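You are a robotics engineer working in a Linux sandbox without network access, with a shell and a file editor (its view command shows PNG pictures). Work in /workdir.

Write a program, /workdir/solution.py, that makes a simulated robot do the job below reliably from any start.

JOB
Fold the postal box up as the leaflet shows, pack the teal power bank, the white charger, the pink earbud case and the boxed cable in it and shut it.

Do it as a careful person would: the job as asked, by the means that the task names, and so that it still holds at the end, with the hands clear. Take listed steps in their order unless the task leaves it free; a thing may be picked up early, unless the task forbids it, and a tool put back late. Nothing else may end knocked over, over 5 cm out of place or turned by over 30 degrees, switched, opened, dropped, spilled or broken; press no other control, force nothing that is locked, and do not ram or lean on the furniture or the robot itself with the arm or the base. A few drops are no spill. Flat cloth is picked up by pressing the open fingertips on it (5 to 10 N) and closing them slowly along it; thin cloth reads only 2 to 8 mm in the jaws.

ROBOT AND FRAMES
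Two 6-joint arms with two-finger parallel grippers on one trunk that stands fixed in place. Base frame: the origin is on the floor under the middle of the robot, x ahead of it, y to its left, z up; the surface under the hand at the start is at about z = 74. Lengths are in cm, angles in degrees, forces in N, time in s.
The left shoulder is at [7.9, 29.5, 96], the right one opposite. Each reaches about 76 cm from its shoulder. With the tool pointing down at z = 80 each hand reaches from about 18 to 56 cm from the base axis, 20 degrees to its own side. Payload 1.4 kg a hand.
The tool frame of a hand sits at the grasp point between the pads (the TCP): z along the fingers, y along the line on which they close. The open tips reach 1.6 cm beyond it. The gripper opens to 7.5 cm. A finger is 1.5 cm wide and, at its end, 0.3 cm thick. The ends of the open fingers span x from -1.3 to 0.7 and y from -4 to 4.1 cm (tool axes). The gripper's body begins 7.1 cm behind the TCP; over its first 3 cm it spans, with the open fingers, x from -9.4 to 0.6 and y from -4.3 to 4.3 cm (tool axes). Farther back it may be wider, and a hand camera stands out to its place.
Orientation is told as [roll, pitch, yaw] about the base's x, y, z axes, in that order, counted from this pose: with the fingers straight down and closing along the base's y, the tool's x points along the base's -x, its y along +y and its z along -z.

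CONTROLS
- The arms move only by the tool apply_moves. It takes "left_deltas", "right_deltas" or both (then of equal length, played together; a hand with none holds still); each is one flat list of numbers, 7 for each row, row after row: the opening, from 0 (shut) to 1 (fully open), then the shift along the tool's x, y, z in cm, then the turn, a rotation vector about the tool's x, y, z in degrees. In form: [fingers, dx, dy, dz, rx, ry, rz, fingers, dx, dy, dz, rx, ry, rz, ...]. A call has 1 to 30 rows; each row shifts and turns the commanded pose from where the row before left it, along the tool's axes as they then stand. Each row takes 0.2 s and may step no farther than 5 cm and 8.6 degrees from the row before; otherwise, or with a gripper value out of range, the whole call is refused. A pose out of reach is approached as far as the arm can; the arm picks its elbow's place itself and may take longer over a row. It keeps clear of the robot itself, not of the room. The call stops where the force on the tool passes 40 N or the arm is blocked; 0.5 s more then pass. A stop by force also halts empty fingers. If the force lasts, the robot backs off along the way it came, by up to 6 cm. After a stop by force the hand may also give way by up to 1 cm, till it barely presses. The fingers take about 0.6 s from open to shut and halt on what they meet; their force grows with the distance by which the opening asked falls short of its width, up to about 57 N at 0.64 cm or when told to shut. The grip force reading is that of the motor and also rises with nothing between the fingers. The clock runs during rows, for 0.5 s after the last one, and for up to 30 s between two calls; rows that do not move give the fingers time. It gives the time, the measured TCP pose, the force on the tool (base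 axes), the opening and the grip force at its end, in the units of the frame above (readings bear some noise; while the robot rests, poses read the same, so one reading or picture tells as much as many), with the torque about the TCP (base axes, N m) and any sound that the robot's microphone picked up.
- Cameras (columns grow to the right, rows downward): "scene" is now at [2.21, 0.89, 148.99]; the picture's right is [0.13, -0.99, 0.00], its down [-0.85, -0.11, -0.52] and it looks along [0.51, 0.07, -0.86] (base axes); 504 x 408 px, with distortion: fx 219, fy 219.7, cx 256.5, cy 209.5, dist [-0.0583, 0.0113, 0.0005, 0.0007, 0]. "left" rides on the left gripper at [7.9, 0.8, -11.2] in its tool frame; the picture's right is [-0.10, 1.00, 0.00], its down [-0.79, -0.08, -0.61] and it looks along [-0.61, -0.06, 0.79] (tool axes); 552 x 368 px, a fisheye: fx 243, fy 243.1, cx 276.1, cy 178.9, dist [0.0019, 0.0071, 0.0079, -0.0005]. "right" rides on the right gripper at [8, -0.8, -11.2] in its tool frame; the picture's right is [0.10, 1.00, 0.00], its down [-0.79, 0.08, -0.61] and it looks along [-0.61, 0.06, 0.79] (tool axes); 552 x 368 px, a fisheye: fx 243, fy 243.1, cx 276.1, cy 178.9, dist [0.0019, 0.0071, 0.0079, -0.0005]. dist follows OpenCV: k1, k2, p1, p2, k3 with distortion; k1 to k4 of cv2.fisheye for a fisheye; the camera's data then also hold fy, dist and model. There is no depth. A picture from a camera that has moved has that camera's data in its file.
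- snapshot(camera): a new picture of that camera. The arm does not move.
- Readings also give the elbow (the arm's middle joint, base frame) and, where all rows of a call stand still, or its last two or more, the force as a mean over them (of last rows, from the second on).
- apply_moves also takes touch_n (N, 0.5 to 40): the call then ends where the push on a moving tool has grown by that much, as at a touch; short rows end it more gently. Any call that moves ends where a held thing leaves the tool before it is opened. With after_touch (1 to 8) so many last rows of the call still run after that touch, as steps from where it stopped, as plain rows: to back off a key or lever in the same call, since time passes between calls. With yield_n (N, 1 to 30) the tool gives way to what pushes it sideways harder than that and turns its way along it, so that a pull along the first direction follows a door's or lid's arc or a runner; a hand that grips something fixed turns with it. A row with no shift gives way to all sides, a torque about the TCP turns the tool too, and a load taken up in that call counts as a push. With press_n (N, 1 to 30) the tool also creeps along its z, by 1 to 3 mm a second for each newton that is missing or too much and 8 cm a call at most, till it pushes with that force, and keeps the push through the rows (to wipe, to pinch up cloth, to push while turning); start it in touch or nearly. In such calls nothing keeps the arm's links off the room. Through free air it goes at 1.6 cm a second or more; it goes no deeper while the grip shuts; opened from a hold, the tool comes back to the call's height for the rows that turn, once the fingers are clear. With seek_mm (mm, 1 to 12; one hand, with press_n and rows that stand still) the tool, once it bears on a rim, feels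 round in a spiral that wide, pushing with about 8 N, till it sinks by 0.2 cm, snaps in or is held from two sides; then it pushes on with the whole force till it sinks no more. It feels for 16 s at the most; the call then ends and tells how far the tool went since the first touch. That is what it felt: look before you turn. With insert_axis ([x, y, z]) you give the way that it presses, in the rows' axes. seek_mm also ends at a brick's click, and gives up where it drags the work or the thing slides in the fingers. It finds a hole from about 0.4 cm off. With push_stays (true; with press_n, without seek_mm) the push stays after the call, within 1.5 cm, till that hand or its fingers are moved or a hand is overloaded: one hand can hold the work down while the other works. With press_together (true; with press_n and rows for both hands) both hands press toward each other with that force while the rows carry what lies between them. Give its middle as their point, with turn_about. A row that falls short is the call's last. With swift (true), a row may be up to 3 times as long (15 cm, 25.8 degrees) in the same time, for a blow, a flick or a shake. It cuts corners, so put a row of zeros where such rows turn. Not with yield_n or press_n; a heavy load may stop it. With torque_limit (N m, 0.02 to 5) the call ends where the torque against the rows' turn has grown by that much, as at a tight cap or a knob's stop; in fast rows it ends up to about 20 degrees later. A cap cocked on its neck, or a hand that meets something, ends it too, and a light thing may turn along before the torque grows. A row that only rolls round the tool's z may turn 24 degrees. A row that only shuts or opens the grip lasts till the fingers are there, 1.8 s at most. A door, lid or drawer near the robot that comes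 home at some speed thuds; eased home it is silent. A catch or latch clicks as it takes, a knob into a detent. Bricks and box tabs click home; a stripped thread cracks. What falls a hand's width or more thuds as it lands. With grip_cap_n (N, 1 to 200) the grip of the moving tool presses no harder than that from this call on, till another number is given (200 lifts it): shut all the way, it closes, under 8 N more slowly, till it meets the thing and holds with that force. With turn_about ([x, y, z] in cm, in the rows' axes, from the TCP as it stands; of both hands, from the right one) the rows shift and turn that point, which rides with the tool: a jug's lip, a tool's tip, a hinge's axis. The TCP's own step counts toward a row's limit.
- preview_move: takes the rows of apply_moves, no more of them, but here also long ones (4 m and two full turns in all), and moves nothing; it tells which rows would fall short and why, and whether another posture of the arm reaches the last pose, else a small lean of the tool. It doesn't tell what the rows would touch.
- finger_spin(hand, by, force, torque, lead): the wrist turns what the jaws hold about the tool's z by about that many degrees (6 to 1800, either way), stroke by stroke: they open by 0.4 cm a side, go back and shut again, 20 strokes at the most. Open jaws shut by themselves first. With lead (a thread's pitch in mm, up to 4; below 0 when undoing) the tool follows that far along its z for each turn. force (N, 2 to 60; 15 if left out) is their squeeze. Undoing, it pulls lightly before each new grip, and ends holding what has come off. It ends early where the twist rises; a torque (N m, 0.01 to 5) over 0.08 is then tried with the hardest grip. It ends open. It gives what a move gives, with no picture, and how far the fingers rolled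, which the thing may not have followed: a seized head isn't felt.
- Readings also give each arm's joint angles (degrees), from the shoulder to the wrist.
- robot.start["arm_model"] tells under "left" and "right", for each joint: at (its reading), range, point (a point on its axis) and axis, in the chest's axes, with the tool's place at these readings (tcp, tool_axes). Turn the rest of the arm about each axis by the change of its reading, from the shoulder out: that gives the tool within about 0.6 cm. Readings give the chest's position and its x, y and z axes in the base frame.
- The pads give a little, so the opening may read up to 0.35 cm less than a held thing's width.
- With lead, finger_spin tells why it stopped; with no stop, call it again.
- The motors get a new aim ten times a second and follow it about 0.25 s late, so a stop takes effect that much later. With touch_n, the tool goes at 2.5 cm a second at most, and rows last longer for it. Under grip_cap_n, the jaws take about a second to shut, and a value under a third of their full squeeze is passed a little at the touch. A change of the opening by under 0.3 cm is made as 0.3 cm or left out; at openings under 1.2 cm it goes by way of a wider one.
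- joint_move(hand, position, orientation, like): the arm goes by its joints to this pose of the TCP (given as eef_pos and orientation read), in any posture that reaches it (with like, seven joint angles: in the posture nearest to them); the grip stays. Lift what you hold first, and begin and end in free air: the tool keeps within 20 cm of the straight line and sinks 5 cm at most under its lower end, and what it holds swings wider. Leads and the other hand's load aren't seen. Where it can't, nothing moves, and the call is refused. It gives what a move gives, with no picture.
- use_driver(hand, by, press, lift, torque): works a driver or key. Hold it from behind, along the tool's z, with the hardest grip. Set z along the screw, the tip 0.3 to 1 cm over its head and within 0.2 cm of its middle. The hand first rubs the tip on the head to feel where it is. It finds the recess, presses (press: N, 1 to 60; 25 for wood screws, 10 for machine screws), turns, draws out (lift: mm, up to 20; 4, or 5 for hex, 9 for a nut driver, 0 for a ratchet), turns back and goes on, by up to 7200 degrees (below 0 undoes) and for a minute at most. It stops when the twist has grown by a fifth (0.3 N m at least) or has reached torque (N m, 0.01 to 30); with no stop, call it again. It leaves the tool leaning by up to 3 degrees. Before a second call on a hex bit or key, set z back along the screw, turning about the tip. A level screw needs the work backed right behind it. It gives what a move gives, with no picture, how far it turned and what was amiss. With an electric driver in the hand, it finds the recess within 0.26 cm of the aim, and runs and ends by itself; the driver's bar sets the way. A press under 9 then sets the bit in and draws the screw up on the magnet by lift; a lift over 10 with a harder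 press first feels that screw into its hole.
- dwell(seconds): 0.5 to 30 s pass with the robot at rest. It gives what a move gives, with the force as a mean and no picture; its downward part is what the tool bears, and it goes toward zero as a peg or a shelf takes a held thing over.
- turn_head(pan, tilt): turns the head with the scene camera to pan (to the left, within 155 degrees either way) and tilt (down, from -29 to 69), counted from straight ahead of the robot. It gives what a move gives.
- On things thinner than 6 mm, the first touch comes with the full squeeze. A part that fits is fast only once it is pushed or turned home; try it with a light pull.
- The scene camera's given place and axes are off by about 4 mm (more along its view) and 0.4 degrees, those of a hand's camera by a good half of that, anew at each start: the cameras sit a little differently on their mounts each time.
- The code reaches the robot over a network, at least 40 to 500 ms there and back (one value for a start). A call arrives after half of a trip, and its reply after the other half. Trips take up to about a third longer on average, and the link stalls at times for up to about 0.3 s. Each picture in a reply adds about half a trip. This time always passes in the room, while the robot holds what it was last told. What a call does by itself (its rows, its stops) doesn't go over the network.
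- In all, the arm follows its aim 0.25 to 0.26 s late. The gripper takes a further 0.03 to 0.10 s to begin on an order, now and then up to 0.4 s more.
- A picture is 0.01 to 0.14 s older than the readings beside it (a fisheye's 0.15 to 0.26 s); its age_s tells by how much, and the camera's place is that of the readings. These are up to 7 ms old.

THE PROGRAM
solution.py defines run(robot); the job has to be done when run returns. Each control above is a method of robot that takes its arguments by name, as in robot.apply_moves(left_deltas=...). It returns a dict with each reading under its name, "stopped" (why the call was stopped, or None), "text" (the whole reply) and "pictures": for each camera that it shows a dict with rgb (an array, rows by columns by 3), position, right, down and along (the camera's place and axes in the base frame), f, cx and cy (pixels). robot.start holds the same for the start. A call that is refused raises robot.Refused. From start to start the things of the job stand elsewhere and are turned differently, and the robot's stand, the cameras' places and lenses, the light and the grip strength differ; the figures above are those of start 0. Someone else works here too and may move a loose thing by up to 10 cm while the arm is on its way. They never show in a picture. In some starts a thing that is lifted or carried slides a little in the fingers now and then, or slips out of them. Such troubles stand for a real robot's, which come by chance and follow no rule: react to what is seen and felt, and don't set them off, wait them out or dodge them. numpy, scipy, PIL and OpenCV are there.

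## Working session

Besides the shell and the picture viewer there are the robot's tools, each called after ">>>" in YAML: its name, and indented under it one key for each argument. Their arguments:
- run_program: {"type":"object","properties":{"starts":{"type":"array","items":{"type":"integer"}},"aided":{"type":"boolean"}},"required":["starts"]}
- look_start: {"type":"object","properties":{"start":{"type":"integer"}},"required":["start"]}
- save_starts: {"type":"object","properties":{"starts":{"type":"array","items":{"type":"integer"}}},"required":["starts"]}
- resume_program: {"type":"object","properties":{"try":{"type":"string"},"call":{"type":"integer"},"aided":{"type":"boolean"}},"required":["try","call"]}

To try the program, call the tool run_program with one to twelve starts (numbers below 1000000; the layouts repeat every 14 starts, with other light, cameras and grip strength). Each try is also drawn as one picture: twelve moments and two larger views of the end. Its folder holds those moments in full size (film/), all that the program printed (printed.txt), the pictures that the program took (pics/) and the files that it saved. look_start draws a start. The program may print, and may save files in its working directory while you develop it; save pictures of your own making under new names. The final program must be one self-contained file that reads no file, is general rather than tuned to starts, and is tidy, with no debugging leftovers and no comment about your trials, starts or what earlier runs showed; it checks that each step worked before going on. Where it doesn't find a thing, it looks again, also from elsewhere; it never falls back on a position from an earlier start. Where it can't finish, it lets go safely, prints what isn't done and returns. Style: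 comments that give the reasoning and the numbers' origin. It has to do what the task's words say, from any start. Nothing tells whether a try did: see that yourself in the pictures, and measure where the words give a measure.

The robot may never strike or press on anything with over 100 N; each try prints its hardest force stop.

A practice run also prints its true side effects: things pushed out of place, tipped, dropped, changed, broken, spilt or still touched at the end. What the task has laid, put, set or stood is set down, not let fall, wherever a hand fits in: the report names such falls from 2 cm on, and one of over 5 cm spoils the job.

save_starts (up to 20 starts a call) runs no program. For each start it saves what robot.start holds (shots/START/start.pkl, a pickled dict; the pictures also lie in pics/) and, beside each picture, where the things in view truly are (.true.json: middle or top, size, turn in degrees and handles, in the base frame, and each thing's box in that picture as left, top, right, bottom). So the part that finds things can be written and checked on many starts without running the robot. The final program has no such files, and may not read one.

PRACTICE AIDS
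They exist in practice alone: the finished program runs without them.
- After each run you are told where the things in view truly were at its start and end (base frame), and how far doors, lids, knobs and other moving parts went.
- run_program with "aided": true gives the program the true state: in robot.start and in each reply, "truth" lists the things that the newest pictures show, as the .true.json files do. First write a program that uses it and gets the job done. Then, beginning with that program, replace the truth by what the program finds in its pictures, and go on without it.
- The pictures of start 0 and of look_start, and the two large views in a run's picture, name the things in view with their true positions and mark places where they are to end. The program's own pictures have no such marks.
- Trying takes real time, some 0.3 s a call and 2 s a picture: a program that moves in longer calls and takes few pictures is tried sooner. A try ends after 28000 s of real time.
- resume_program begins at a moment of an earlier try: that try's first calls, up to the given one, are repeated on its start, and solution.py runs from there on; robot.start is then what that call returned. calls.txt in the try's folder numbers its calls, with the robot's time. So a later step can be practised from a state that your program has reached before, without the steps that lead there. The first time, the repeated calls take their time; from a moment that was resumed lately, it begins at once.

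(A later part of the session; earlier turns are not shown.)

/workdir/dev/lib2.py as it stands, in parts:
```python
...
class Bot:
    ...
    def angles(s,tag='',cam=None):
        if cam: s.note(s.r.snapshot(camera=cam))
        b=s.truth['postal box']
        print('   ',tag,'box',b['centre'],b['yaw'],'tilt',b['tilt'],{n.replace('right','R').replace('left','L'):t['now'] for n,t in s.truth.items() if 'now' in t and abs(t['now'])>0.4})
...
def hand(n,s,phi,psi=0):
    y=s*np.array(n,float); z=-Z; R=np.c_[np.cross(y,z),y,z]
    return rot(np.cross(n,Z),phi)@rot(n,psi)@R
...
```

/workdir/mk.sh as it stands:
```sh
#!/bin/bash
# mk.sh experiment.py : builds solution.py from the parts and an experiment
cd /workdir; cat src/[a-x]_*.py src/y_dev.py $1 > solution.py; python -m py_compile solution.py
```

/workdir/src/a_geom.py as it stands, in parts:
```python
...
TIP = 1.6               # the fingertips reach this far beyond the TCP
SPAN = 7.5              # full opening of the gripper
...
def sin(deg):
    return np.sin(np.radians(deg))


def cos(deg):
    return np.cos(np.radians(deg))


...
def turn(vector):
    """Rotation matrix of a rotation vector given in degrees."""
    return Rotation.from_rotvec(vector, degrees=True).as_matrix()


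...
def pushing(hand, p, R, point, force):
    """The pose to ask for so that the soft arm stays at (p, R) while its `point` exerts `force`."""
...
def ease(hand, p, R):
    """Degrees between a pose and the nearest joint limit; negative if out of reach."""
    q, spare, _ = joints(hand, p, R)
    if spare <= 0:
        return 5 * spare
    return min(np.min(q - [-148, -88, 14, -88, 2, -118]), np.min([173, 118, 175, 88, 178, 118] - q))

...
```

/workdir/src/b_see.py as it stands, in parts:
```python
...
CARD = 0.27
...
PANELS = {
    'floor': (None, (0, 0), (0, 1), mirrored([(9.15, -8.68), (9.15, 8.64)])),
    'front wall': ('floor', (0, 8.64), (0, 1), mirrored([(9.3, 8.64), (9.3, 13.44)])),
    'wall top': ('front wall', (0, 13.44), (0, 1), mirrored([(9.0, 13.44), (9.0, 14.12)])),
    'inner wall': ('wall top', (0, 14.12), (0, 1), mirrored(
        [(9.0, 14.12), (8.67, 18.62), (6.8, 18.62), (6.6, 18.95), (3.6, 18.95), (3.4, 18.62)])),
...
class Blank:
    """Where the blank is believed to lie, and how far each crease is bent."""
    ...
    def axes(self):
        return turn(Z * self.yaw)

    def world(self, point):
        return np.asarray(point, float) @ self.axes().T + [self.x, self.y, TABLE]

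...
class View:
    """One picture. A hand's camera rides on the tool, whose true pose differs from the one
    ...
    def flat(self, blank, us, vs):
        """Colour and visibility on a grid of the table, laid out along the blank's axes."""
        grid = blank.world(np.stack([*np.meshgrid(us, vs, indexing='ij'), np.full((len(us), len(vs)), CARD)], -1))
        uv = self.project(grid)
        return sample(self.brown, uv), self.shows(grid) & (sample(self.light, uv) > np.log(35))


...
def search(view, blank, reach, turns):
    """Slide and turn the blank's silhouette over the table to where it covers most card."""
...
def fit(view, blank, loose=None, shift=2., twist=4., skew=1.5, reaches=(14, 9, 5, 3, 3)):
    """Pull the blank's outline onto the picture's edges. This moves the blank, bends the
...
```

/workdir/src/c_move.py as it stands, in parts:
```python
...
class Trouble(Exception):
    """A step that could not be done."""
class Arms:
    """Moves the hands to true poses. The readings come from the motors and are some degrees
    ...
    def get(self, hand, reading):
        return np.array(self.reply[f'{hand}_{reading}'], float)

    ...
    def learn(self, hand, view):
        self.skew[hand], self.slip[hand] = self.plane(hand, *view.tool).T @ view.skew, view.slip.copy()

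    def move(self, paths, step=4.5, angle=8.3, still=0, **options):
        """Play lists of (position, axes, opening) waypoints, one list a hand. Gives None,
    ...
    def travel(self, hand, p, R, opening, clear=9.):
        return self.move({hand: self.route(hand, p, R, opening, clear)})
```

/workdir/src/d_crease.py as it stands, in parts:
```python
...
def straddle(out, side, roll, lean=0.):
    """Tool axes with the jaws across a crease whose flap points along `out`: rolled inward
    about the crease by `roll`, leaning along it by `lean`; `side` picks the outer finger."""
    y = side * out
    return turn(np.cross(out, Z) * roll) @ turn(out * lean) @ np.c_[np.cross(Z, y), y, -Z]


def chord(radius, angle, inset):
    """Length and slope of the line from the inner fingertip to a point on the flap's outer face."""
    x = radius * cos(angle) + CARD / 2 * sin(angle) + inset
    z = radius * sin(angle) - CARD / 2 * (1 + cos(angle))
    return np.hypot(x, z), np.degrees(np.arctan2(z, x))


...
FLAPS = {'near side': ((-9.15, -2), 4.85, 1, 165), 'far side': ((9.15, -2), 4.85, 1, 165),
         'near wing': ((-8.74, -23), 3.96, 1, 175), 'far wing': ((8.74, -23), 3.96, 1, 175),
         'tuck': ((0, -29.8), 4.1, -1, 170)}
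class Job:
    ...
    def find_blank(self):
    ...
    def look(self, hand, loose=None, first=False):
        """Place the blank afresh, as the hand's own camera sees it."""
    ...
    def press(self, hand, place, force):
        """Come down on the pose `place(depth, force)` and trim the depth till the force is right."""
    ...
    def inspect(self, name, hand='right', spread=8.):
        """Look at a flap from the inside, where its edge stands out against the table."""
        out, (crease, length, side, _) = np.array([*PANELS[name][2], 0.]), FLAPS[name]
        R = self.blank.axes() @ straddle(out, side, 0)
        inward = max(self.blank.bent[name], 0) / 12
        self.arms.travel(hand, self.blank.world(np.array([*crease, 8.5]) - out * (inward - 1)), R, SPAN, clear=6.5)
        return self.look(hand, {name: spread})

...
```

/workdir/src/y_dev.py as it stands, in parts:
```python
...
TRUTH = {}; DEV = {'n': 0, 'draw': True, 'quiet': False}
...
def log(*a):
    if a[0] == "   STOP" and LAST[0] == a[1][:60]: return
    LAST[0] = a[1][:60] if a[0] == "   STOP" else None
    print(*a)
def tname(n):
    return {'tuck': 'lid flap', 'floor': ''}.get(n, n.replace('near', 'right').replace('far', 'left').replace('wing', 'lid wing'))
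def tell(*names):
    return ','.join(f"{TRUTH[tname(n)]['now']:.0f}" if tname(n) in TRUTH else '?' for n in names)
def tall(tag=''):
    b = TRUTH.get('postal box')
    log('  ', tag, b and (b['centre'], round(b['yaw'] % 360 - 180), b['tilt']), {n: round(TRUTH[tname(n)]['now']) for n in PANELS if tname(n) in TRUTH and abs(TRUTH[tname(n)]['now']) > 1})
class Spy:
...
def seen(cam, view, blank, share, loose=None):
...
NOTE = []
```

```bash
cd /workdir; cp src/d_crease.py tmp/d_old2.py; cat > tmp/e.py <<'EOF'
def stroke2(self, name, cap, N=24, dr=5, top=38, hand='right', lowcap=12):
    arms, out = self.arms, np.array([*PANELS[name][2], 0.])
    axis, (crease, length, side, peak) = np.cross(out, Z), FLAPS[name]
    start = max(self.blank.bent[name], 0.)
    height, reach = length * sin(start), length * cos(start) + CARD / 2 * sin(start)
    low = height < 0.6
    inset = 1.5 if low else min(7.1 - reach, length + 0.7)
    opening = width = min(SPAN, inset + reach + 0.6 + start / 60)
    roll = np.degrees((np.clip(height - 1.2, 0, 0.4) - CARD) / opening)
    inner, depth = 0.5 if height < 1.2 else 1., 0.
    def place(sink, push):
        R = self.blank.axes() @ straddle(out, side, roll)
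        heel = np.array([0, -side * (width / 2 + 0.28), TIP])
        spot = self.blank.world(np.array([*crease, CARD - sink]) - out * (inset + 0.28))
        load = spot + R[:, 1] * side * width * (1 - inner)
        return (*pushing(hand, spot - R @ heel, R, load, -Z * push), opening)
    def bear(push, before, **o):
        nonlocal depth
        depth += np.clip((before - arms.get(hand, 'ft_force')[2]) / 45, -0.3, 0.3)
        if arms.move({hand: [place(depth, push)]}, angle=3, **o): raise Trouble('stopped')
        self.robot.snapshot(camera=hand); NOTE.append(f"r{roll:.0f}:{tell(name)} g{arms.get(hand, 'grip_force'):.0f} w{arms.get(hand, 'gripper_width'):.2f}/{width:.2f} N{arms.get(hand, 'ft_force')[2]:.0f};")
        return arms.get(hand, 'grip_force')
    arms.travel(hand, *place(-height - 1.5, 0), clear=height + 1.5)
    depth = self.press(hand, place, 17 if low else N)
    NOTE[:] = [f'{name} cap{cap} from {start:.1f} d{inset:.1f} z{depth:.1f}']
    if height < 0.5:
        stride, last = 1.2, 0
        for _ in range(7):
            push, twist = (self.blank.axes().T @ arms.get(hand, k) for k in ('ft_force', 'ft_torque'))
            share = 0.5 - (100 * twist @ axis - TIP * push @ out) / (max(push[2], 5) * opening)
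            if 0.25 < share < 0.8: break
            way = 1 if share < 0.5 else -1
            stride /= 2 if way == -last or 0.1 < share < 0.9 else 1
            roll, last = roll + way * stride, way
            depth += np.radians(way * stride) * opening / 2
            bear(17, 17); NOTE[-1] = f'({roll:.1f})'
    angle = start
    try:
        force = 19 if low else N
        width = reach + inset; opening = width - 0.8
        bear(force, arms.get(hand, 'ft_force')[2], grip_cap_n=lowcap if low else cap, still=4)
        width = float(arms.get(hand, 'gripper_width')); 
        size, slope = chord(length, start, width - reach)
        on_pad, inner = size * sin(slope - roll), 1.
        while roll < top:
            roll = min(top, roll + dr)
            angle = max(a for a in np.arange(start, 130, .5) for size, slope in [chord(length, a, inset)] if a == start or size * sin(slope - roll) < on_pad)
            size, slope = chord(length, angle, inset); width = size * cos(slope - roll)
            opening = min(opening, width - 0.5)
            bear(N, force, grip_cap_n=cap); force = N
            if angle - roll > 46: break
    except Trouble as t: NOTE.append(str(t))
    path = [place(depth, 3)]
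    opening = width = SPAN; path.append(place(0, 0)); roll = min(roll, 25)
    arms.move({hand: path + [place(-length - 1, 0)]}, step=2.5, grip_cap_n=200)
    self.robot.snapshot(camera=hand)
    log(*NOTE, f'peak {angle:.0f} -> {tell(name)}'); self.blank.bent[name] = TRUTH[tname(name)]['now']
def run(robot):
    job = Job(Spy(robot)); job.find_blank(); job.look('right', first=True); DEV.update(quiet=True)
    for n, cap in (('near side', 7), ('far wing', 5), ('near wing', 9)):
        for k in range(3):
            job.inspect(n, spread=0.1); job.blank.bent[n] = TRUTH[tname(n)]['now']
            if job.blank.bent[n] < 35: stroke2(job, n, cap, top=36)
    tall()
EOF
./mk.sh tmp/e.py
```

```text
(no output)
```

>>> run_program:
  starts: [0]
  aided: true

```text
start 0: the program ran to its end; ended at 227 s after 269 calls; force stops 0; side effects: none; picture: runs/045_start0/film.png
truly, at the start (base frame, cm): postal box middle [42.1, -12.9, 74.1], turned 176.0 degrees; teal power bank middle [62.7, 11.8, 75.7], turned 148.0 degrees; postal box inside top [42.0, -13.1, 74.3], turned 176.0 degrees; white charger middle [55.9, 16.0, 75.7], turned 148.0 degrees; pink earbud case middle [49.6, 20.0, 75.7], turned 148.0 degrees; boxed cable middle [42.8, 24.2, 75.6], turned 148.0 degrees; postal box right side middle [30.5, -12.1, 74.1], turned to 0.0 degrees (shut 90.0, open 0.0); postal box right front ear middle [31.3, -0.9, 74.1], turned to -0.0 degrees (shut 90.0, open 0.0); postal box front wall middle [42.8, -1.8, 74.1], turned to -0.0 degrees (shut 90.0, open 0.0); postal box wall top middle [43.0, 0.9, 74.1], turned to -0.0 degrees (shut 90.0, open 0.0); postal box inner wall middle [43.2, 3.6, 74.1], turned to 0.0 degrees (shut 90.0, open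 0.0); postal box right back ear middle [29.8, -23.1, 74.1], turned to 0.0 degrees (shut 90.0, open 0.0); postal box back wall middle [41.3, -23.9, 74.1], turned to -0.0 degrees (shut 90.0, open 0.0); work tray middle [52.9, 18.4, 74.3], turned 148.0 degrees; postal box left side middle [53.6, -13.7, 74.1], turned to 0.0 degrees (shut 90.0, open 0.0); postal box left front ear middle [54.4, -2.5, 74.1], turned to -0.0 degrees (shut 90.0, open 0.0)
truly, at the end (base frame, cm): postal box middle [39.4, -13.8, 74.2], turned 174.0 degrees; teal power bank middle [62.7, 11.8, 75.7], turned 148.0 degrees; postal box inside top [39.3, -14.0, 74.3], turned 174.0 degrees; white charger middle [55.9, 16.0, 75.7], turned 148.0 degrees; pink earbud case middle [49.6, 20.0, 75.7], turned 148.0 degrees; boxed cable middle [42.8, 24.2, 75.6], turned 148.0 degrees; postal box right lid wing middle [27.0, -34.6, 75.3], turned to 37.1 degrees (shut 90.0, open 0.0); postal box lid middle [37.1, -35.3, 74.1], turned to 0.1 degrees (shut 90.0, open 0.0); postal box right back ear middle [26.8, -23.6, 74.8], turned to 0.1 degrees (shut 90.0, open 0.0); postal box lid flap middle [36.1, -45.4, 74.2], turned to 0.4 degrees (shut 90.0, open 0.0); postal box back wall middle [38.2, -24.8, 74.2], turned to -0.1 degrees (shut 90.0, open 0.0); postal box left lid wing middle [47.6, -36.7, 74.6], turned to 14.4 degrees (shut 90.0, open 0.0); postal box right side middle [28.0, -12.6, 74.8], turned to 15.9 degrees (shut 90.0, open 0.0); postal box left back ear middle [49.7, -26.0, 74.2], turned to 0.0 degrees (shut 90.0, open 0.0); work tray middle [52.9, 18.4, 74.3], turned 148.0 degrees; postal box inner wall middle [41.1, 2.6, 74.2], turned to -0.0 degrees (shut 90.0, open 0.0)
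truly, parts that move: postal box right side turns from 90 (shut) to 0 (open) degrees: 0 at the start, 0 to 35.2 on the way, 15.9 at the end; postal box right front ear turns from 90 (shut) to 0 (open) degrees: -0 at the start, -0 to -0 on the way, 0 at the end; postal box front wall turns from 90 (shut) to 0 (open) degrees: -0 at the start, -0 to 0.2 on the way, 0.2 at the end; postal box wall top turns from 90 (shut) to 0 (open) degrees: -0 at the start, -0 to -0 on the way, -0 at the end; postal box inner wall turns from 90 (shut) to 0 (open) degrees: 0 at the start, 0 to 0 on the way, -0 at the end; postal box right back ear turns from 90 (shut) to 0 (open) degrees: 0 at the start, 0 to 0.1 on the way, 0.1 at the end; postal box back wall turns from 90 (shut) to 0 (open) degrees: -0 at the start, -0.2 to 0.2 on the way, -0.1 at the end; postal box left side turns from 90 (shut) to 0 (open) degrees: 0 at the start, 0 to 0.1 on the way, 0.1 at the end
18:2 g0 w5.59/6.21 N23; r23:2 g0 w5.59/6.14 N27; r28:2 g0 w5.56/6.05 N25; r33:2 g0 w5.56/5.96 N24; r36:2 g0 w5.56/5.89 N25; peak 49 -> 2
near side cap7 from 2.4 d1.5 z0.1 (-1.0) (-1.6) (-2.2) r-2:2 g12 w6.35/6.35 N19; r3:8 g7 w6.13/6.33 N23; r8:15 g5 w6.10/6.29 N24; r13:21 g5 w6.05/6.24 N25; r18:28 g4 w5.97/6.18 N25; r23:34 g3 w5.89/6.11 N24; r28:12 g0 w5.40/6.02 N23; r33:12 g0 w5.37/5.92 N22; r36:12 g0 w5.37/5.85 N23; peak 51 -> 12
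near side cap7 from 12.5 d2.3 z0.2 r-2:13 g19 w6.94/7.10 N23; r3:20 g3 w6.89/7.01 N25; r8:28 g14 w6.51/6.92 N24; r13:35 g6 w6.18/6.81 N25; r18:16 g0 w6.35/6.66 N25; r23:16 g0 w6.32/6.50 N24; r28:16 g0 w5.94/6.31 N22; r33:16 g0 w5.94/6.11 N24; r36:16 g0 w5.54/5.97 N22; peak 68 -> 16
far wing cap5 from -0.0 d1.5 z0.2 (-3.8) (-3.2) (-2.6) (-2.9) (-2.7) (-2.6) (-2.6) r-3:1 g8 w5.59/5.46 N19; r2:8 g7 w5.56/5.45 N21; r7:14 g6 w5.54/5.42 N20; r12:0 g0 w4.75/5.38 N19; r17:0 g0 w4.75/5.32 N19; r22:0 g0 w4.72/5.24 N21; r27:0 g0 w4.72/5.16 N21; r32:0 g0 w4.70/5.05 N16; r36:0 g0 w4.70/4.98 N19; peak 52 -> 0
far wing cap5 from 0.2 d1.5 z0.1 r-3:1 g14 w5.51/5.46 N18; r2:8 g13 w5.05/5.45 N17; r7:14 g13 w4.67/5.42 N20; r12:20 g11 w4.64/5.37 N19; r17:27 g8 w4.59/5.32 N18; r22:33 g5 w4.54/5.24 N17; r27:12 g0 w4.62/5.15 N16; r32:12 g0 w4.62/5.06 N14; r36:12 g0 w4.62/4.97 N15; peak 52 -> 12
far wing cap5 from 11.6 d3.2 z0.2 r-2:12 g8 w6.89/7.10 N22; r3:20 g5 w6.80/7.00 N22; r8:27 g4 w6.21/6.87 N19; r13:32 g1 w6.16/6.71 N19; r18:14 g0 w5.97/6.49 N18; r23:14 g0 w6.05/6.22 N17; r28:14 g0 w5.29/5.93 N15; r33:14 g0 w5.05/5.59 N11; r36:14 g0 w5.05/5.35 N16; peak 82 -> 14
near wing cap9 from 0.3 d1.5 z0.1 r-3:1 g16 w5.64/5.46 N27; r2:8 g9 w5.59/5.45 N23; r7:15 g7 w5.56/5.42 N25; r12:4 g0 w4.78/5.37 N22; r17:4 g0 w4.75/5.31 N24; r22:4 g0 w4.75/5.24 N25; r27:4 g0 w4.75/5.15 N26; r32:4 g0 w4.72/5.05 N26; r36:4 g0 w4.72/4.97 N26; peak 52 -> 4
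near wing cap9 from 3.8 d1.5 z0.0 (-3.7) (-3.1) (-2.5) (-2.8) r-3:4 g14 w5.56/5.46 N16; r2:10 g13 w5.37/5.43 N25; r7:16 g11 w5.32/5.39 N27; r12:23 g7 w5.29/5.34 N22; r17:30 g10 w5.00/5.27 N23; r22:36 g6 w4.94/5.19 N23; r27:41 g7 w4.62/5.09 N23; r32:47 g3 w4.54/4.98 N21; r36:50 g0 w4.48/4.90 N23; peak 56 -> 22
near wing cap9 from 21.5 d3.4 z0.0 r-0:22 g6 w7.29/7.10 N26; r5:33 g12 w6.89/6.96 N26; r10:44 g11 w6.51/6.77 N25; r15:52 g0 w6.32/6.52 N25; r20:61 g7 w5.78/6.21 N22; r25:70 g1 w5.48/5.86 N22; r30:74 g0 w5.05/5.44 N22; peak 81 -> 37
    ([39.4, -13.8, 74.2], -6, 0) {'near side': 16, 'near wing': 37, 'far wing': 14}
```

```bash
cd /workdir; cat > src/d_crease.py <<'EOF'

# ---------------------------------------------------------------- creasing
# Card springs back by about half, so a flap that has to stand upright is first folded nearly
# flat. One hand does that: its inner finger holds the card down behind the crease, its outer
# finger takes the flap's edge, and the hand rolls inward while the jaws close.

NOTCH = 0.31            # the smallest change of the opening that the gripper makes


def springs_back_to(peak):
    """Where a crease comes to rest after a bend to `peak` degrees (measured on this card)."""
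    return max(0., 0.56 * (peak - 10))


def straddle(out, side, roll, lean=0.):
    """Tool axes with the jaws across a crease whose flap points along `out`: rolled inward
    about the crease by `roll`, leaning along it by `lean`; `side` picks the outer finger."""
    y = side * out
    return turn(np.cross(out, Z) * roll) @ turn(out * lean) @ np.c_[np.cross(Z, y), y, -Z]


def corner(radius, angle, inset, roll):
    """A point of the flap's outer face from the inner fingertip: along the jaws, and up the fingers."""
    x = radius * cos(angle) + CARD / 2 * sin(angle) + inset
    z = radius * sin(angle) - CARD / 2 * (1 + cos(angle))
    return x * cos(roll) + z * sin(roll), z * cos(roll) - x * sin(roll)


class Foothold:
    """A hand whose inner fingertip is pressed on one spot of the card and stays there, while
    the hand rolls, spins and closes about it."""

    def __init__(self, arms, hand, blank, spot, out, side, opening, roll=0., lean=0.):
        self.arms, self.hand, self.blank, self.side = arms, hand, blank, side
        self.spot, self.out, self.opening, self.roll, self.lean = np.array([*spot[:2], CARD]), out, opening, roll, lean
        self.depth, self.push, self.borne = 0., 0., 1.      # borne: the inner finger's share of the push

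    def pose(self, lift=0., push=0.):
        R = self.blank.axes() @ straddle(self.out, self.side, self.roll, self.lean)
        # a rolled finger stands on its back edge, 0.3 cm behind the pad
        heel = self.blank.world(self.spot - 0.28 * self.out + lift * Z)
        p = heel - R @ [0, -self.side * (self.opening / 2 + 0.28), TIP] + 0.75 * abs(sin(self.lean)) * Z
        load = heel + R[:, 1] * self.side * self.opening * (1 - self.borne)
        return (*pushing(self.hand, p, R, load, -Z * push), self.opening)

    def felt(self):
        return self.arms.get(self.hand, 'ft_force')[2]

    def bear(self, push):
        """Go to the present pose, pushing down with `push`. Gives the grip force."""
        # the arm yields upward by 1 cm for about 45 N
        self.depth += np.clip((self.push - self.felt()) / 45, -0.3, 0.3) if self.push else 0.
        self.push = push
        stopped = self.arms.move({self.hand: [self.pose(-self.depth, push)]})
        note(self)  #D
        if stopped:
            raise Trouble('the hand was stopped')
        return self.arms.get(self.hand, 'grip_force')

    def land(self, push, over):
        self.arms.travel(self.hand, *self.pose(over), clear=over)
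        self.arms.move({self.hand: [self.pose(1.)]}, step=1.5)
        self.arms.move({self.hand: [self.pose(), self.pose(0, 0.7 * push)]}, step=0.3)
        self.push = push
        for _ in range(7):
            if abs(self.felt() - push) < 3:
                break
            self.bear(push)
        NOTE[1:] = [f'z{self.depth:.1f}']  #D

    def level(self):
        """Roll till both fingertips bear, as the torque about the TCP tells."""
        stride, last = 1.2, 0
        for _ in range(7):
            push, twist = (self.blank.axes().T @ self.arms.get(self.hand, k) for k in ('ft_force', 'ft_torque'))
            share = 0.5 - (100 * twist @ np.cross(self.out, Z) - TIP * push @ self.out) / (max(push[2], 5) * self.opening)
            if 0.25 < share < 0.8:
                break
            way = 1 if share < 0.5 else -1
            stride /= 2 if way == -last or 0.1 < share < 0.9 else 1
            self.roll, last = self.roll + way * stride, way
            self.depth += np.radians(way * stride) * self.opening / 2
            self.bear(self.push)
            NOTE[-1] = f'({self.roll:.1f})'  #D

    def most_roll(self):
        """How far the wrist can roll here, with some degrees to spare."""
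        now, best = self.roll, 20
        for self.roll in range(22, 58, 2):
            if ease(self.hand, *self.pose()[:2]) < 5:
                break
            best = self.roll
        self.roll = now
        return best

    def leave(self, path, over):
        path = path + [self.pose(-self.depth)]
        self.opening = SPAN
        path.append(self.pose())
        self.roll = min(self.roll, 12.)
        self.arms.move({self.hand: path + [self.pose(over)]}, step=2.5)


def lift_flap(foot, length, angle, inset):
    """Raise a flap by its edge, to about upright at best. Gives its angle and the inset.

    Up to about 40 degrees from the pad the edge sticks to it, so it is carried by rolling;
    beyond that it slides up the pad as the jaws close, with next to no grip force."""
    most, reach = foot.most_roll(), corner(length, angle, 0, 0)[0]
    # A closing step that makes the inner finger skid shakes the edge down a little. While the
    # edge is at the very tip, the stroke must get by on one hard squeeze.
    low = length * sin(angle) < 0.7
    foot.bear(7)
    foot.opening = min(foot.opening - NOTCH, reach + inset - 0.05)
    foot.bear(7)
    squeeze = foot.bear(17 if low else 24)
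    for _ in range(4 if angle < 36 else 0):
        if squeeze > (9 if low else 3):
            break
        foot.opening -= NOTCH
        squeeze = foot.bear(foot.push)
    if angle < 36:
        inset = foot.arms.get(foot.hand, 'gripper_width') - reach
    on_pad, foot.borne, angles = corner(length, angle, inset, foot.roll)[1], 1., np.arange(0., 100.)
    while angle < 84 and foot.opening > 3:
        closing = squeeze < 3.5
        if closing and low or not closing and foot.roll >= most:
            break
        if closing:
            foot.opening -= NOTCH
            foot.roll = min(most, foot.roll + (2.5 if angle - foot.roll < 45 and foot.roll > 1 else 0))
        else:
            foot.roll = min(most, foot.roll + (6 if squeeze > 9 else 3.5))
        squeeze, width = foot.bear(24), foot.arms.get(foot.hand, 'gripper_width')
        if closing and squeeze < 3.5 and angle - foot.roll > 33:
            angle = max(angle, angles[corner(length, angles, inset, foot.roll)[0] > width].max(initial=0))
            on_pad = corner(length, angle, inset, foot.roll)[1]
        else:
            height = on_pad * cos(foot.roll) + width * sin(foot.roll) + 0.2
            angle = max(angle, np.degrees(np.arcsin(min(height / length, 0.997))))
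            inset = min(inset, (width - corner(length, angle, 0, foot.roll)[0]) / cos(foot.roll))
        NOTE[-1] += f'~{angle:.0f};'  #D
    return angle, inset


def fold_over(foot, length, angle, inset, peak):
    """Push a raised flap over: first the outer pad bears on its edge, then the fingertip on its
    face, at about 0.6 of its length. Gives the angle reached and the way back."""
    most, back = min(foot.most_roll(), 42), []
    for aim in np.arange(angle + 1, peak + 1):
        x, z = corner(0.62 * length, max(aim, 115), inset, 0)
        roll = min(most, np.degrees(np.arctan2(z, x)), max(foot.roll, aim - 68), foot.roll + 8)
        if aim - roll < 90:
            width = corner(length, aim, inset, roll)[0]
        elif aim > 160:
            width = np.hypot(x, z)
        else:
            width = (inset * sin(aim) + CARD / 2 * (1 + cos(aim))) / sin(aim - roll)
        if aim - roll > 90 and corner(length, aim, inset, roll)[0] < 0.6:
            break       # the edge would meet the inner finger
        if width < foot.opening - NOTCH or abs(roll - foot.roll) > 6 and aim > 120 or aim + 1 > peak:
            foot.roll, foot.opening = roll, width if width < foot.opening - NOTCH else foot.opening
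            foot.borne = np.interp(aim, [110, 175], [1, 0.5])
            if foot.bear(22) > 16:
                break
            angle = aim
            back.insert(0, (aim, foot.pose(-foot.depth, 10), foot.roll))
            NOTE[-1] += f'~{angle:.0f};'  #D
    back = [step for step in back if step[0] > 110][1::2]
    if back:
        foot.roll, foot.opening = back[-1][2], back[-1][1][2]
    return angle, [step[1] for step in back]


# Flaps that are creased on the table: the point of the crease where the hand works, the
# flap's length, which finger is the outer one, and how far it is bent in the end.
FLAPS = {'near side': ((-9.15, -4), 4.85, 1, 168), 'far side': ((9.15, -4), 4.85, -1, 168),
         'near wing': ((-8.74, -23), 3.96, 1, 178), 'far wing': ((8.74, -23), 3.96, 1, 178),
         'tuck': ((0, -29.8), 4.1, -1, 170)}
EOF
cat > src/k_job.py <<'EOF'

# ---------------------------------------------------------------- the job

class Job:
    def __init__(self, robot):
        self.robot, self.arms, self.blank = robot, Arms(robot), None

    def find_blank(self):
        view = View(self.robot.snapshot(camera='scene')['pictures']['scene'])
        if self.blank is None:
            blank, _ = search(view, Blank(43, -13, 0), 16, range(-30, 31, 3))
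        else:
            blank, _ = search(view, self.blank, 12, range(-12, 13, 4))
        self.blank, share = fit(view, blank, reaches=(5, 3, 3))
        seen('scene', view, self.blank, share)  #D

    def look(self, hand, loose=None, first=False):
        """Place the blank afresh, as the hand's own camera sees it."""
        view = self.arms.view(hand)
        if first:
            blank, share = fit(view, self.blank, loose, 0.6, 0.5, 4., (28, 20, 14, 9, 5, 3, 3))
        else:
            near, _ = search(view, self.blank, 4, (-4, 0, 4))
            blank, share = fit(view, near, loose, reaches=(20, 14, 9, 5, 3, 3))
        seen(hand, view, blank, share, loose)  #D
        self.blank = blank
        self.arms.learn(hand, view)
        return share

    def stroke(self, name, hand='right'):
        """Bend one flap further, with one hand."""
        out, (crease, length, side, peak) = np.array([*PANELS[name][2], 0.]), FLAPS[name]
        angle = start = max(self.blank.bent[name], 0.)
        height, reach = length * sin(start), corner(length, start, 0, 0)[0]
        # close to the crease the span from the inner finger to the edge hardly changes
        inset = 1.2 if height < 0.7 else min(7.1 - reach, length + 0.9)
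        opening = min(SPAN, inset + reach + 0.6 + start / 60)
        roll = np.degrees((np.clip(height - 2.2, 0, 0.3) - CARD) / opening) if start < 55 else start - 55
        foot = Foothold(self.arms, hand, self.blank, [*crease, 0] - out * inset, out, side, opening, min(roll, 15))
        foot.borne, back = 0.5 if start < 55 else 1., []
        NOTE[:] = [f'{name} from {start:.1f} d{inset:.1f}']; DEV['flap'] = name  #D
        try:
            foot.land(17, height + 1.5)
            if start < 50:
                foot.level()
                angle, inset = lift_flap(foot, length, start, inset)
            if angle - foot.roll > 44:
                angle, back = fold_over(foot, length, angle, inset, peak)
        except Trouble:
            pass        # the next look tells what came of it
        foot.leave(back, length + 1)
        self.blank.bent[name] = max(start, springs_back_to(angle))
        log(*NOTE, f'peak {angle:.0f}')  #D

    def inspect(self, name, hand='right', spread=8.):
        """Look at a flap from the inside, where its edge stands out against the table."""
        out, (crease, length, side, _) = np.array([*PANELS[name][2], 0.]), FLAPS[name]
        R = self.blank.axes() @ straddle(out, side, 0)
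        inward = max(self.blank.bent[name], 0) / 12
        self.arms.travel(hand, self.blank.world(np.array([*crease, 8.5]) - out * (inward - 1)), R, SPAN, clear=6.5)
        cheat(self)  #D
        return self.look(hand, {name: spread})

    def crease(self, name, enough):
        self.inspect(name, spread=0.1)
        for _ in range(8):
            if self.blank.bent[name] >= enough:
                return
            self.stroke(name)
            expected = self.blank.bent[name]  #D
            self.inspect(name, spread=0.1)
            log(f'      -> {tell(name)} expected {expected:.0f}')  #D
EOF
cat >> src/y_dev.py <<'EOF'
def note(foot):
    a, h = foot.arms, foot.hand
    if not DEV.get('steps', True): NOTE.append(''); return
    a.robot.snapshot(camera=h)
    NOTE.append(f"r{foot.roll:.0f}:{tell(*DEV['flap'].split(','))} g{a.get(h, 'grip_force'):.0f} w{a.get(h, 'gripper_width'):.1f}" + (f" N{foot.felt():.0f}" if abs(foot.felt() - foot.push) > 4 else ''))
def cheat(job):
    job.robot.snapshot(camera='right')
    for n in PANELS:
        if tname(n) in TRUTH: job.blank.bent[n] = TRUTH[tname(n)]['now']
EOF
cat > tmp/e.py <<'EOF'
def run(robot):
    job = Job(Spy(robot)); job.find_blank(); job.look('right', first=True); DEV.update(quiet=True)
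    for n in ('near side', 'far side'):
        job.crease(n, 80)
    tall()
EOF
./mk.sh tmp/e.py
```

```text
(no output)
```

>>> run_program:
  starts: [0]
  aided: true

```text
start 0: the program ran to its end; ended at 363 s after 511 calls; force stops 4, the hardest at 46 N; side effects: none; picture: runs/046_start0/film.png
truly, at the start (base frame, cm): postal box middle [42.1, -12.9, 74.1], turned 176.0 degrees; teal power bank middle [62.7, 11.8, 75.7], turned 148.0 degrees; postal box inside top [42.0, -13.1, 74.3], turned 176.0 degrees; white charger middle [55.9, 16.0, 75.7], turned 148.0 degrees; pink earbud case middle [49.6, 20.0, 75.7], turned 148.0 degrees; boxed cable middle [42.8, 24.2, 75.6], turned 148.0 degrees; postal box right side middle [30.5, -12.1, 74.1], turned to 0.0 degrees (shut 90.0, open 0.0); postal box right front ear middle [31.3, -0.9, 74.1], turned to -0.0 degrees (shut 90.0, open 0.0); postal box front wall middle [42.8, -1.8, 74.1], turned to -0.0 degrees (shut 90.0, open 0.0); postal box wall top middle [43.0, 0.9, 74.1], turned to -0.0 degrees (shut 90.0, open 0.0); postal box inner wall middle [43.2, 3.6, 74.1], turned to 0.0 degrees (shut 90.0, open 0.0); postal box right back ear middle [29.8, -23.1, 74.1], turned to 0.0 degrees (shut 90.0, open 0.0); postal box back wall middle [41.3, -23.9, 74.1], turned to -0.0 degrees (shut 90.0, open 0.0); work tray middle [52.9, 18.4, 74.3], turned 148.0 degrees; postal box left side middle [53.6, -13.7, 74.1], turned to 0.0 degrees (shut 90.0, open 0.0); postal box left front ear middle [54.4, -2.5, 74.1], turned to -0.0 degrees (shut 90.0, open 0.0)
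truly, at the end (base frame, cm): postal box middle [44.6, -13.5, 74.1], turned -180.0 degrees; teal power bank middle [62.7, 11.8, 75.7], turned 148.0 degrees; postal box inside top [44.6, -13.7, 74.3], turned -180.0 degrees; white charger middle [55.9, 16.0, 75.7], turned 148.0 degrees; pink earbud case middle [49.6, 20.0, 75.7], turned 148.0 degrees; boxed cable middle [42.8, 24.2, 75.6], turned 148.0 degrees; postal box left back ear middle [56.2, -24.5, 74.2], turned to 0.8 degrees (shut 90.0, open 0.0); postal box left side middle [56.2, -13.5, 74.2], turned to 0.1 degrees (shut 90.0, open 0.0); postal box back wall middle [44.7, -24.6, 74.2], turned to 0.0 degrees (shut 90.0, open 0.0); postal box left lid wing middle [55.3, -35.4, 74.2], turned to 0.0 degrees (shut 90.0, open 0.0); postal box lid middle [44.7, -35.2, 74.2], turned to -0.0 degrees (shut 90.0, open 0.0); postal box left front ear middle [56.2, -2.3, 74.2], turned to 0.4 degrees (shut 90.0, open 0.0); box leaflet middle [73.9, -21.8, 87.3], turned -78.0 degrees; postal box front wall middle [44.6, -2.5, 74.2], turned to 0.2 degrees (shut 90.0, open 0.0); postal box right back ear middle [33.3, -24.6, 75.0], turned to 0.9 degrees (shut 90.0, open 0.0); postal box right side middle [33.2, -13.6, 75.0], turned to 19.5 degrees (shut 90.0, open 0.0)
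truly, parts that move: postal box right side turns from 90 (shut) to 0 (open) degrees: 0 at the start, -0.1 to 129.4 on the way, 19.5 at the end; postal box right front ear turns from 90 (shut) to 0 (open) degrees: -0 at the start, -0.1 to 0.4 on the way, 0.3 at the end; postal box front wall turns from 90 (shut) to 0 (open) degrees: -0 at the start, -0 to 0.4 on the way, 0.2 at the end; postal box wall top turns from 90 (shut) to 0 (open) degrees: -0 at the start, -0.1 to -0 on the way, -0.1 at the end; postal box inner wall turns from 90 (shut) to 0 (open) degrees: 0 at the start, 0 to 0 on the way, -0 at the end; postal box right back ear turns from 90 (shut) to 0 (open) degrees: 0 at the start, 0 to 1 on the way, 0.9 at the end; postal box back wall turns from 90 (shut) to 0 (open) degrees: -0 at the start, -0 to 0.3 on the way, 0 at the end; postal box left side turns from 90 (shut) to 0 (open) degrees: 0 at the start, -0.2 to 0.2 on the way, 0.1 at the end
and 0.0 degrees)
  v14 r 0.32 at 48.4,-13.8,6 err[ 4.3 -0.2  5.9] [ 1.4 -4.8 -2.1] [-0.2  0.2 -0.2] far side 0/-0
      -> -0 expected 0
   STOP right hand out of reach, approached as far as the arm can: row 2 (row 2: joint 4 at its end (1 is at the shoulder); short by 2.8 cm and 3.0 degrees)
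far side from 0.1 d1.2 r-2:-0 g0 w6.6 N1 peak 0
   STOP right hand out of reach, approached as far as the arm can: row 2 (row 2: joint 4 at its end (1 is at the shoulder); short by 2.5 cm and 0.0 degrees)
  v15 r 0.56 at 44.0,-15.2,1 err[-0.  -1.6  0.5] [ 1.  -4.8 -1.9] [-0.2  0.2  0.5] far side -0/-0
      -> -0 expected 0
   STOP right hand out of reach, approached as far as the arm can: row 2 (row 2: joint 4 at its end (1 is at the shoulder); short by 2.8 cm and 2.0 degrees)
far side from 0.0 d1.2 r-2:-0 g0 w6.7 N0 peak 0
   STOP right hand out of reach, approached as far as the arm can: row 2 (row 2: joint 4 at its end (1 is at the shoulder); short by 1.8 cm and 0.0 degrees)
      -> -0 expected 0
   STOP right hand out of reach, approached as far as the arm can: row 2 (row 2: joint 4 at its end (1 is at the shoulder); short by 3.0 cm and 2.0 degrees)
far side from 0.0 d1.2 r-2:-0 g0 w6.7 N29 peak 0
   STOP right hand out of reach, approached as far as the arm can: row 2 (row 2: joint 4 at its end (1 is at the shoulder); short by 2.6 cm and 0.0 degrees)
      -> -0 expected 0
   STOP right hand out of reach, approached as far as the arm can: row 2 (row 2: joint 4 at its end (1 is at the shoulder); short by 2.4 cm and 2.0 degrees)
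far side from 0.0 d1.2 r-2:-0 g0 w6.7 N9 peak 0
   STOP right hand out of reach, approached as far as the arm can: row 2 (row 2: joint 4 at its end (1 is at the shoulder); short by 1.8 cm and 0.0 degrees)
      -> -0 expected 0
   STOP right hand out of reach, approached as far as the arm can: row 2 (row 2: joint 4 at its end (1 is at the shoulder); short by 3.9 cm and 1.0 degrees)
far side from 0.0 d1.2 r-2:-0 g0 w6.7 N0 peak 0
   STOP right hand out of reach, approached as far as the arm can: row 1 (row 1: joint 4 at its end (1 is at the shoulder); short by 2.1 cm and 0.0 degrees)
  v19 r 0.47 at 42.5,-16.3,1 err[-1.8 -2.7  0.9] [ 2.2 -4.5 -1.8] [-0.2  0.1  0.5] far side 0/-0
      -> -0 expected 0
far side from 0.0 d1.2 z0.0 (-1.1) (-0.5) (0.1) (0.7) (1.0) (0.8) (0.7) r1:0 g0 w6.7 r1:0 g0 w6.0 r1:0 g0 w6.0 r1:0 g0 w5.7 r1:0 g0 w5.4 r1:0 g0 w5.1 r1:0 g0 w4.8 peak 0
      -> 0 expected 0
    ([44.6, -13.5, 74.1], 0, 0) {'near side': 20}
```

```bash
cd /workdir; f=$(ls -d runs/* | tail -1); head -c -2900 $f/printed.txt
```

```text
  v1 s 0.88 at 41.7,-12.8,-4 err[-0.4  0.1 -0.1]
  v2 r 0.98 at 42.5,-13.7,-4 err[ 0.4 -0.8 -0. ] [ 2.3 -4.2 -2.5] [-0.2  0.2  0.1]
near side from 0.0 d1.2 z0.1 (-1.1) (-1.7) r-2:0 g0 w6.7 N11 r-2:1 g4 w6.0 r-2:1 g4 w6.0 N13 r-2:1 g14 w5.9 r4:9 g12 w5.9~6; r10:17 g10 w5.8~14; r16:24 g6 w5.8~21; r20:29 g4 w5.8~25; r23:9 g0 w5.6~29; peak 29
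      -> 9 expected 10
   STOP right hand out of reach, approached as far as the arm can: row 2 (row 2: joint 4 at its end (1 is at the shoulder); short by 1.4 cm and 3.0 degrees)
near side from 9.1 d2.3 z0.1 r-2:9 g0 w7.5 r-2:10 g2 w7.1 r-2:9 g2 w7.1 r-2:10 g16 w7.0 r4:19 g12 w6.9~17; r10:28 g6 w6.8~26; r13:33 g2 w6.8~31; r16:37 g9 w6.6~34; r19:43 g3 w6.5~39; r22:43 g2 w6.1~41; r24:47 g5 w5.9~44; r28:52 g1 w5.9~48; r30:51 g0 w5.4~48; r33:51 g1 w5.2~49; r35:50 g1 w4.9~49; r38:47 g1 w4.5 N20~49; r40:49 g13 w4.4~49; peak 49
   STOP right hand out of reach, approached as far as the arm can: row 1 (row 1: joint 4 at its end (1 is at the shoulder); short by 2.4 cm and 0.0 degrees)
      -> 25 expected 22
   STOP stopped in row 2 (right hand): the force on the tool passed its limit at 46 N (the readings are from after the stop); the commanded pose is now the me
   STOP right hand out of reach, approached as far as the arm can: row 2 (row 2: joint 4 at its end (1 is at the shoulder); short by 1.5 cm and 3.0 degrees)
near side from 25.2 d2.7 z0.2 (-2.7) (-2.4) (-2.1) (-1.8) r-2:25 g0 w7.5 N12 r-2:25 g0 w7.1 r-2:25 g0 w7.0 N20 r-2:25 g0 w6.7 r-2:25 g0 w6.4 r-2:25 g0 w6.1 r-2:25 g0 w5.8 r-2:25 g0 w5.4~25; r-2:25 g0 w5.1~25; r-2:25 g0 w4.8~25; r-2:25 g9 w4.6~25; r2:30 g7 w4.6~29; r5:34 g5 w4.6~32; r9:38 g4 w4.6~36; r12:42 g2 w4.5~40; r15:45 g10 w4.4~42; r21:51 g7 w4.3~48; r24:55 g5 w4.3~51; r28:59 g3 w4.3~55; r30:60 g4 w4.0~55; r34:64 g4 w4.0~58; r37:67 g9 w3.7 N11~58; r38:67 g7 w4.0~61; peak 61
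   STOP right hand out of reach, approached as far as the arm can: row 1 (row 1: joint 4 at its end (1 is at the shoulder); short by 3.0 cm and 0.0 degrees)
      -> 35 expected 29
   STOP stopped in row 3 (right hand): the force on the tool passed its limit at 40 N (the readings are from after the stop); the commanded pose is now the me
near side from 35.4 d3.1 z0.4 (-1.0) (-2.2) (-1.6) (-1.3) r-1:27 g0 w7.5 r-1:27 g0 w7.1 r-1:27 g0 w7.0 N20 r-1:27 g0 w6.7 r-1:27 g0 w6.4 r-1:27 g0 w6.0 r-1:28 g7 w5.9 r2:33 g4 w5.8~40; r6:38 g0 w5.8~45; r8:42 g10 w5.6~49; r14:51 g1 w5.5~59; r17:55 g4 w5.3~62; r20:60 g0 w5.2~69; r20:61 g8 w5.0~69; r24:65 g3 w4.9~74; r24:63 g4 w4.6~74; r27:67 g0 w4.5~74; r27:67 g6 w4.3~74; r31:71 g3 w4.3~77; r31:68 g6 w4.0~77; r34:70 g6 w4.0~77; peak 77
      -> 38 expected 37
near side from 37.5 d3.2 z0.2 (-1.0) (-2.2) (-3.4) (-2.8) (-2.2) r-2:38 g0 w7.5 r-2:38 g3 w7.1 r-2:38 g2 w7.1 r-2:43 g2 w6.8~41; r-2:48 g2 w6.5~46; r-2:53 g1 w6.1~52; r-2:57 g2 w5.8~56; r-2:60 g2 w5.6~59; r-2:65 g2 w5.2~64; r-2:68 g1 w4.9~68; r-2:72 g1 w4.6~72; r-2:76 g2 w4.3~76; r-2:80 g1 w4.0~79; r-2:84 g2 w3.6~84; r6:97 g11 w3.4~96; r14:111 g9 w3.2~118; r22:114 g4 w3.1~121; r30:119 g0 w3.0~122; r30:124 g4 w2.6~126; r30:129 g4 w2.4~137; peak 137
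      -> 71 expected 71
   STOP right hand out of reach, approached as far as the arm can: row 1 (row 1: joint 4 at its end (1 is at the shoulder); short by 0.4 cm and 0.0 degrees)
near side from 71.1 d5.4 z0.1 r15:49 g0 w7.1~83; r23:56 g0 w6.8~92; r28:56 g0 w6.4~99; r28:56 g0 w6.0~103; r28:56 g0 w5.7~107; r28:56 g0 w5.3~111; r28:56 g0 w4.9~115; r28:56 g0 w4.6~120; r28:56 g0 w4.6 peak 71
      -> 56 expected 71
   STOP stopped in row 5 (right hand): the force on the tool passed its limit at 44 N (the readings are from after the stop); the commanded pose is now the me
   STOP right hand out of reach, approached as far as the arm can: row 1 (row 1: joint 4 at its end (1 is at the shoulder); short by 0.4 cm and 0.0 degrees)
near side from 55.8 d4.3 z0.0 r1:2 g0 w7.0 N27~57; r1:1 g0 w6.8 N27~62; r1:2 g0 w6.4 N26~67; r9:21 g0 w5.9~79; r17:21 g0 w5.6 N26~90; r25:21 g0 w5.1 N27~100; r30:21 g0 w4.8 N28~107; r30:21 g0 w4.4~111; r30:21 g0 w4.0 peak 56
   STOP right hand out of reach, approached as far as the arm can: row 1 (row 1: joint 4 at its end (1 is at the shoulder); short by 1.3 cm and 0.0 degrees)
  v10 r 0.47 at 46.0,-11.0,2 err[0.3 3.3 0. ] [ 0.4 -4.6 -2.1] [-0.2  0.2 -0.6] near side 21/21
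      -> 21 expected 56
   STOP stopped in row 6 (right hand): the force on the tool passed its limit at 42 N (the readings are from after the stop); the commanded pose is now the me
near side from 20.7 d2.5 z0.0 (-0.9) (0.3) (1.5) (2.7) (2.1) (1.5) (1.8) r2:0 g0 w7.5 r2:0 g2 w7.1 r2:0 g0 w7.1 r2:1 g0 w6.8 r2:0 g0 w6.5 r2:1 g0 w6.1 r2:1 g0 w5.8 r4:10 g0 w5.5~23; r7:18 g0 w5.1~25; r9:19 g0 w4.8~27; r12:19 g0 w4.5~29; r14:19 g0 w4.1~30; r17:19 g0 w3.8~31; r19:19 g0 w3.8~33; r22:19 g0 w3.3~33; r24:19 g0 w2.9~33; r27:19 g0 w2.6~33; peak 33
      -> 19 expected 21
   STOP right hand out of reach, approached as far as the arm can: row 5 (row 5: joint 4 at its end (1 is at the shoulder); short by 1.2 cm and 0.0 degrees)
  v12 r 0.37 at 39.6,-18.5,-5 err[-4.7 -4.9 -4.9] [ 0.7 -3.9 -1.9] [-0.2  0.2  0. ] far side 0/0
far side from 0.2 d1.2 z0.1 (-1.1) (0.1) (-0.5) (-1.1) r-1:0 g0 w6.6 r-1:0 g0 w6.0 r-1:0 g0 w6.0 r-1:0 g0 w5.7 r-1:0 g0 w5.4 r-
```

```bash
cd /workdir; grep -h "out of reach" runs/*/printed.txt | awk '{print length($0), $0}' | sort -rn | head -3 | cut -c1-700; sed -n 60,75p runs/046_start0/calls.txt | cut -c1-260
```

```text
444 clash t=4.8 | l cmd [-0.  -0.   1.5] tip [0.13 0.05 3.83] F [0.2, -1.6, 0.8] w 0.0 | r cmd [-10.   -3.    1.5] tip [-11.01  -3.17   3.23] F [-0.5, -0.8, 1.2] w 7.51  left hand out of reach, approached as far as the arm can: row 3 (row 3: the arm would meet the other arm; short by 2.2 cm and 0.0 degrees) right hand out of reach, approached as far as the arm can: row 3 (row 3: the arm would meet the other arm; short by 2.0 cm and 0.0 degrees)
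396  t=165.3 | r cmd [ -8.8  -23.15  -1.32] tip [ -8.8  -23.15  -1.32] F [-5.3, 1.5, -4.3] w 7.5 stopped in row 2 (right hand): the force on the tool passed its limit at 43 N (the readings are from after the stop); the commanded pose is now the measured one right hand out of reach, approached as far as the arm can: row 2 (row 2: the arm would meet the robot's body; short by 2.1 cm and 3.0 degrees)
156    STOP right hand out of reach, approached as far as the arm can: row 6 (row 6: joint 4 at its end (1 is at the shoulder); short by 2.0 cm and 0.0 degrees)
60 43.1 s snapshot
61 44.0 s apply_moves
62 44.1 s snapshot
63 45.5 s apply_moves
64 45.6 s snapshot
65 47.0 s apply_moves
66 47.0 s snapshot
67 47.9 s apply_moves
68 48.1 s snapshot
69 49.5 s apply_moves
70 49.6 s snapshot
71 51.0 s apply_moves
72 51.1 s snapshot
73 52.5 s apply_moves
74 52.6 s snapshot
75 53.5 s apply_moves
```

```bash
cd /workdir; cat > tmp/e.py <<'EOF'
def run(robot):
    def go(rows):
        r = robot.apply_moves(right_deltas=rows); print(np.round(r['right_eef_pos'], 2), np.round(r['right_orientation'], 1), r['stopped'], [l for l in r['text'].split('\n') if 'reach' in l or 'command' in l])
    go([1, 0, 0, 0, 0, 0, 0])
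    go([1, -4, 0, 0, 0, 0, 0] * 8)
    go([1, 0, 0, 0, 0, 0, 0] * 2)
    go([1, 4, 0, 0, 0, 0, 0] * 4)
    go([1, 0, 0, 0, 0, -8, 0] * 4)
    go([1, 0, 0, 0, 0, 8, 0] * 8)
    go([1, 0, 0, 0, 0, -8, 0] * 4)
EOF
./mk.sh tmp/e.py
```

```text
(no output)
```

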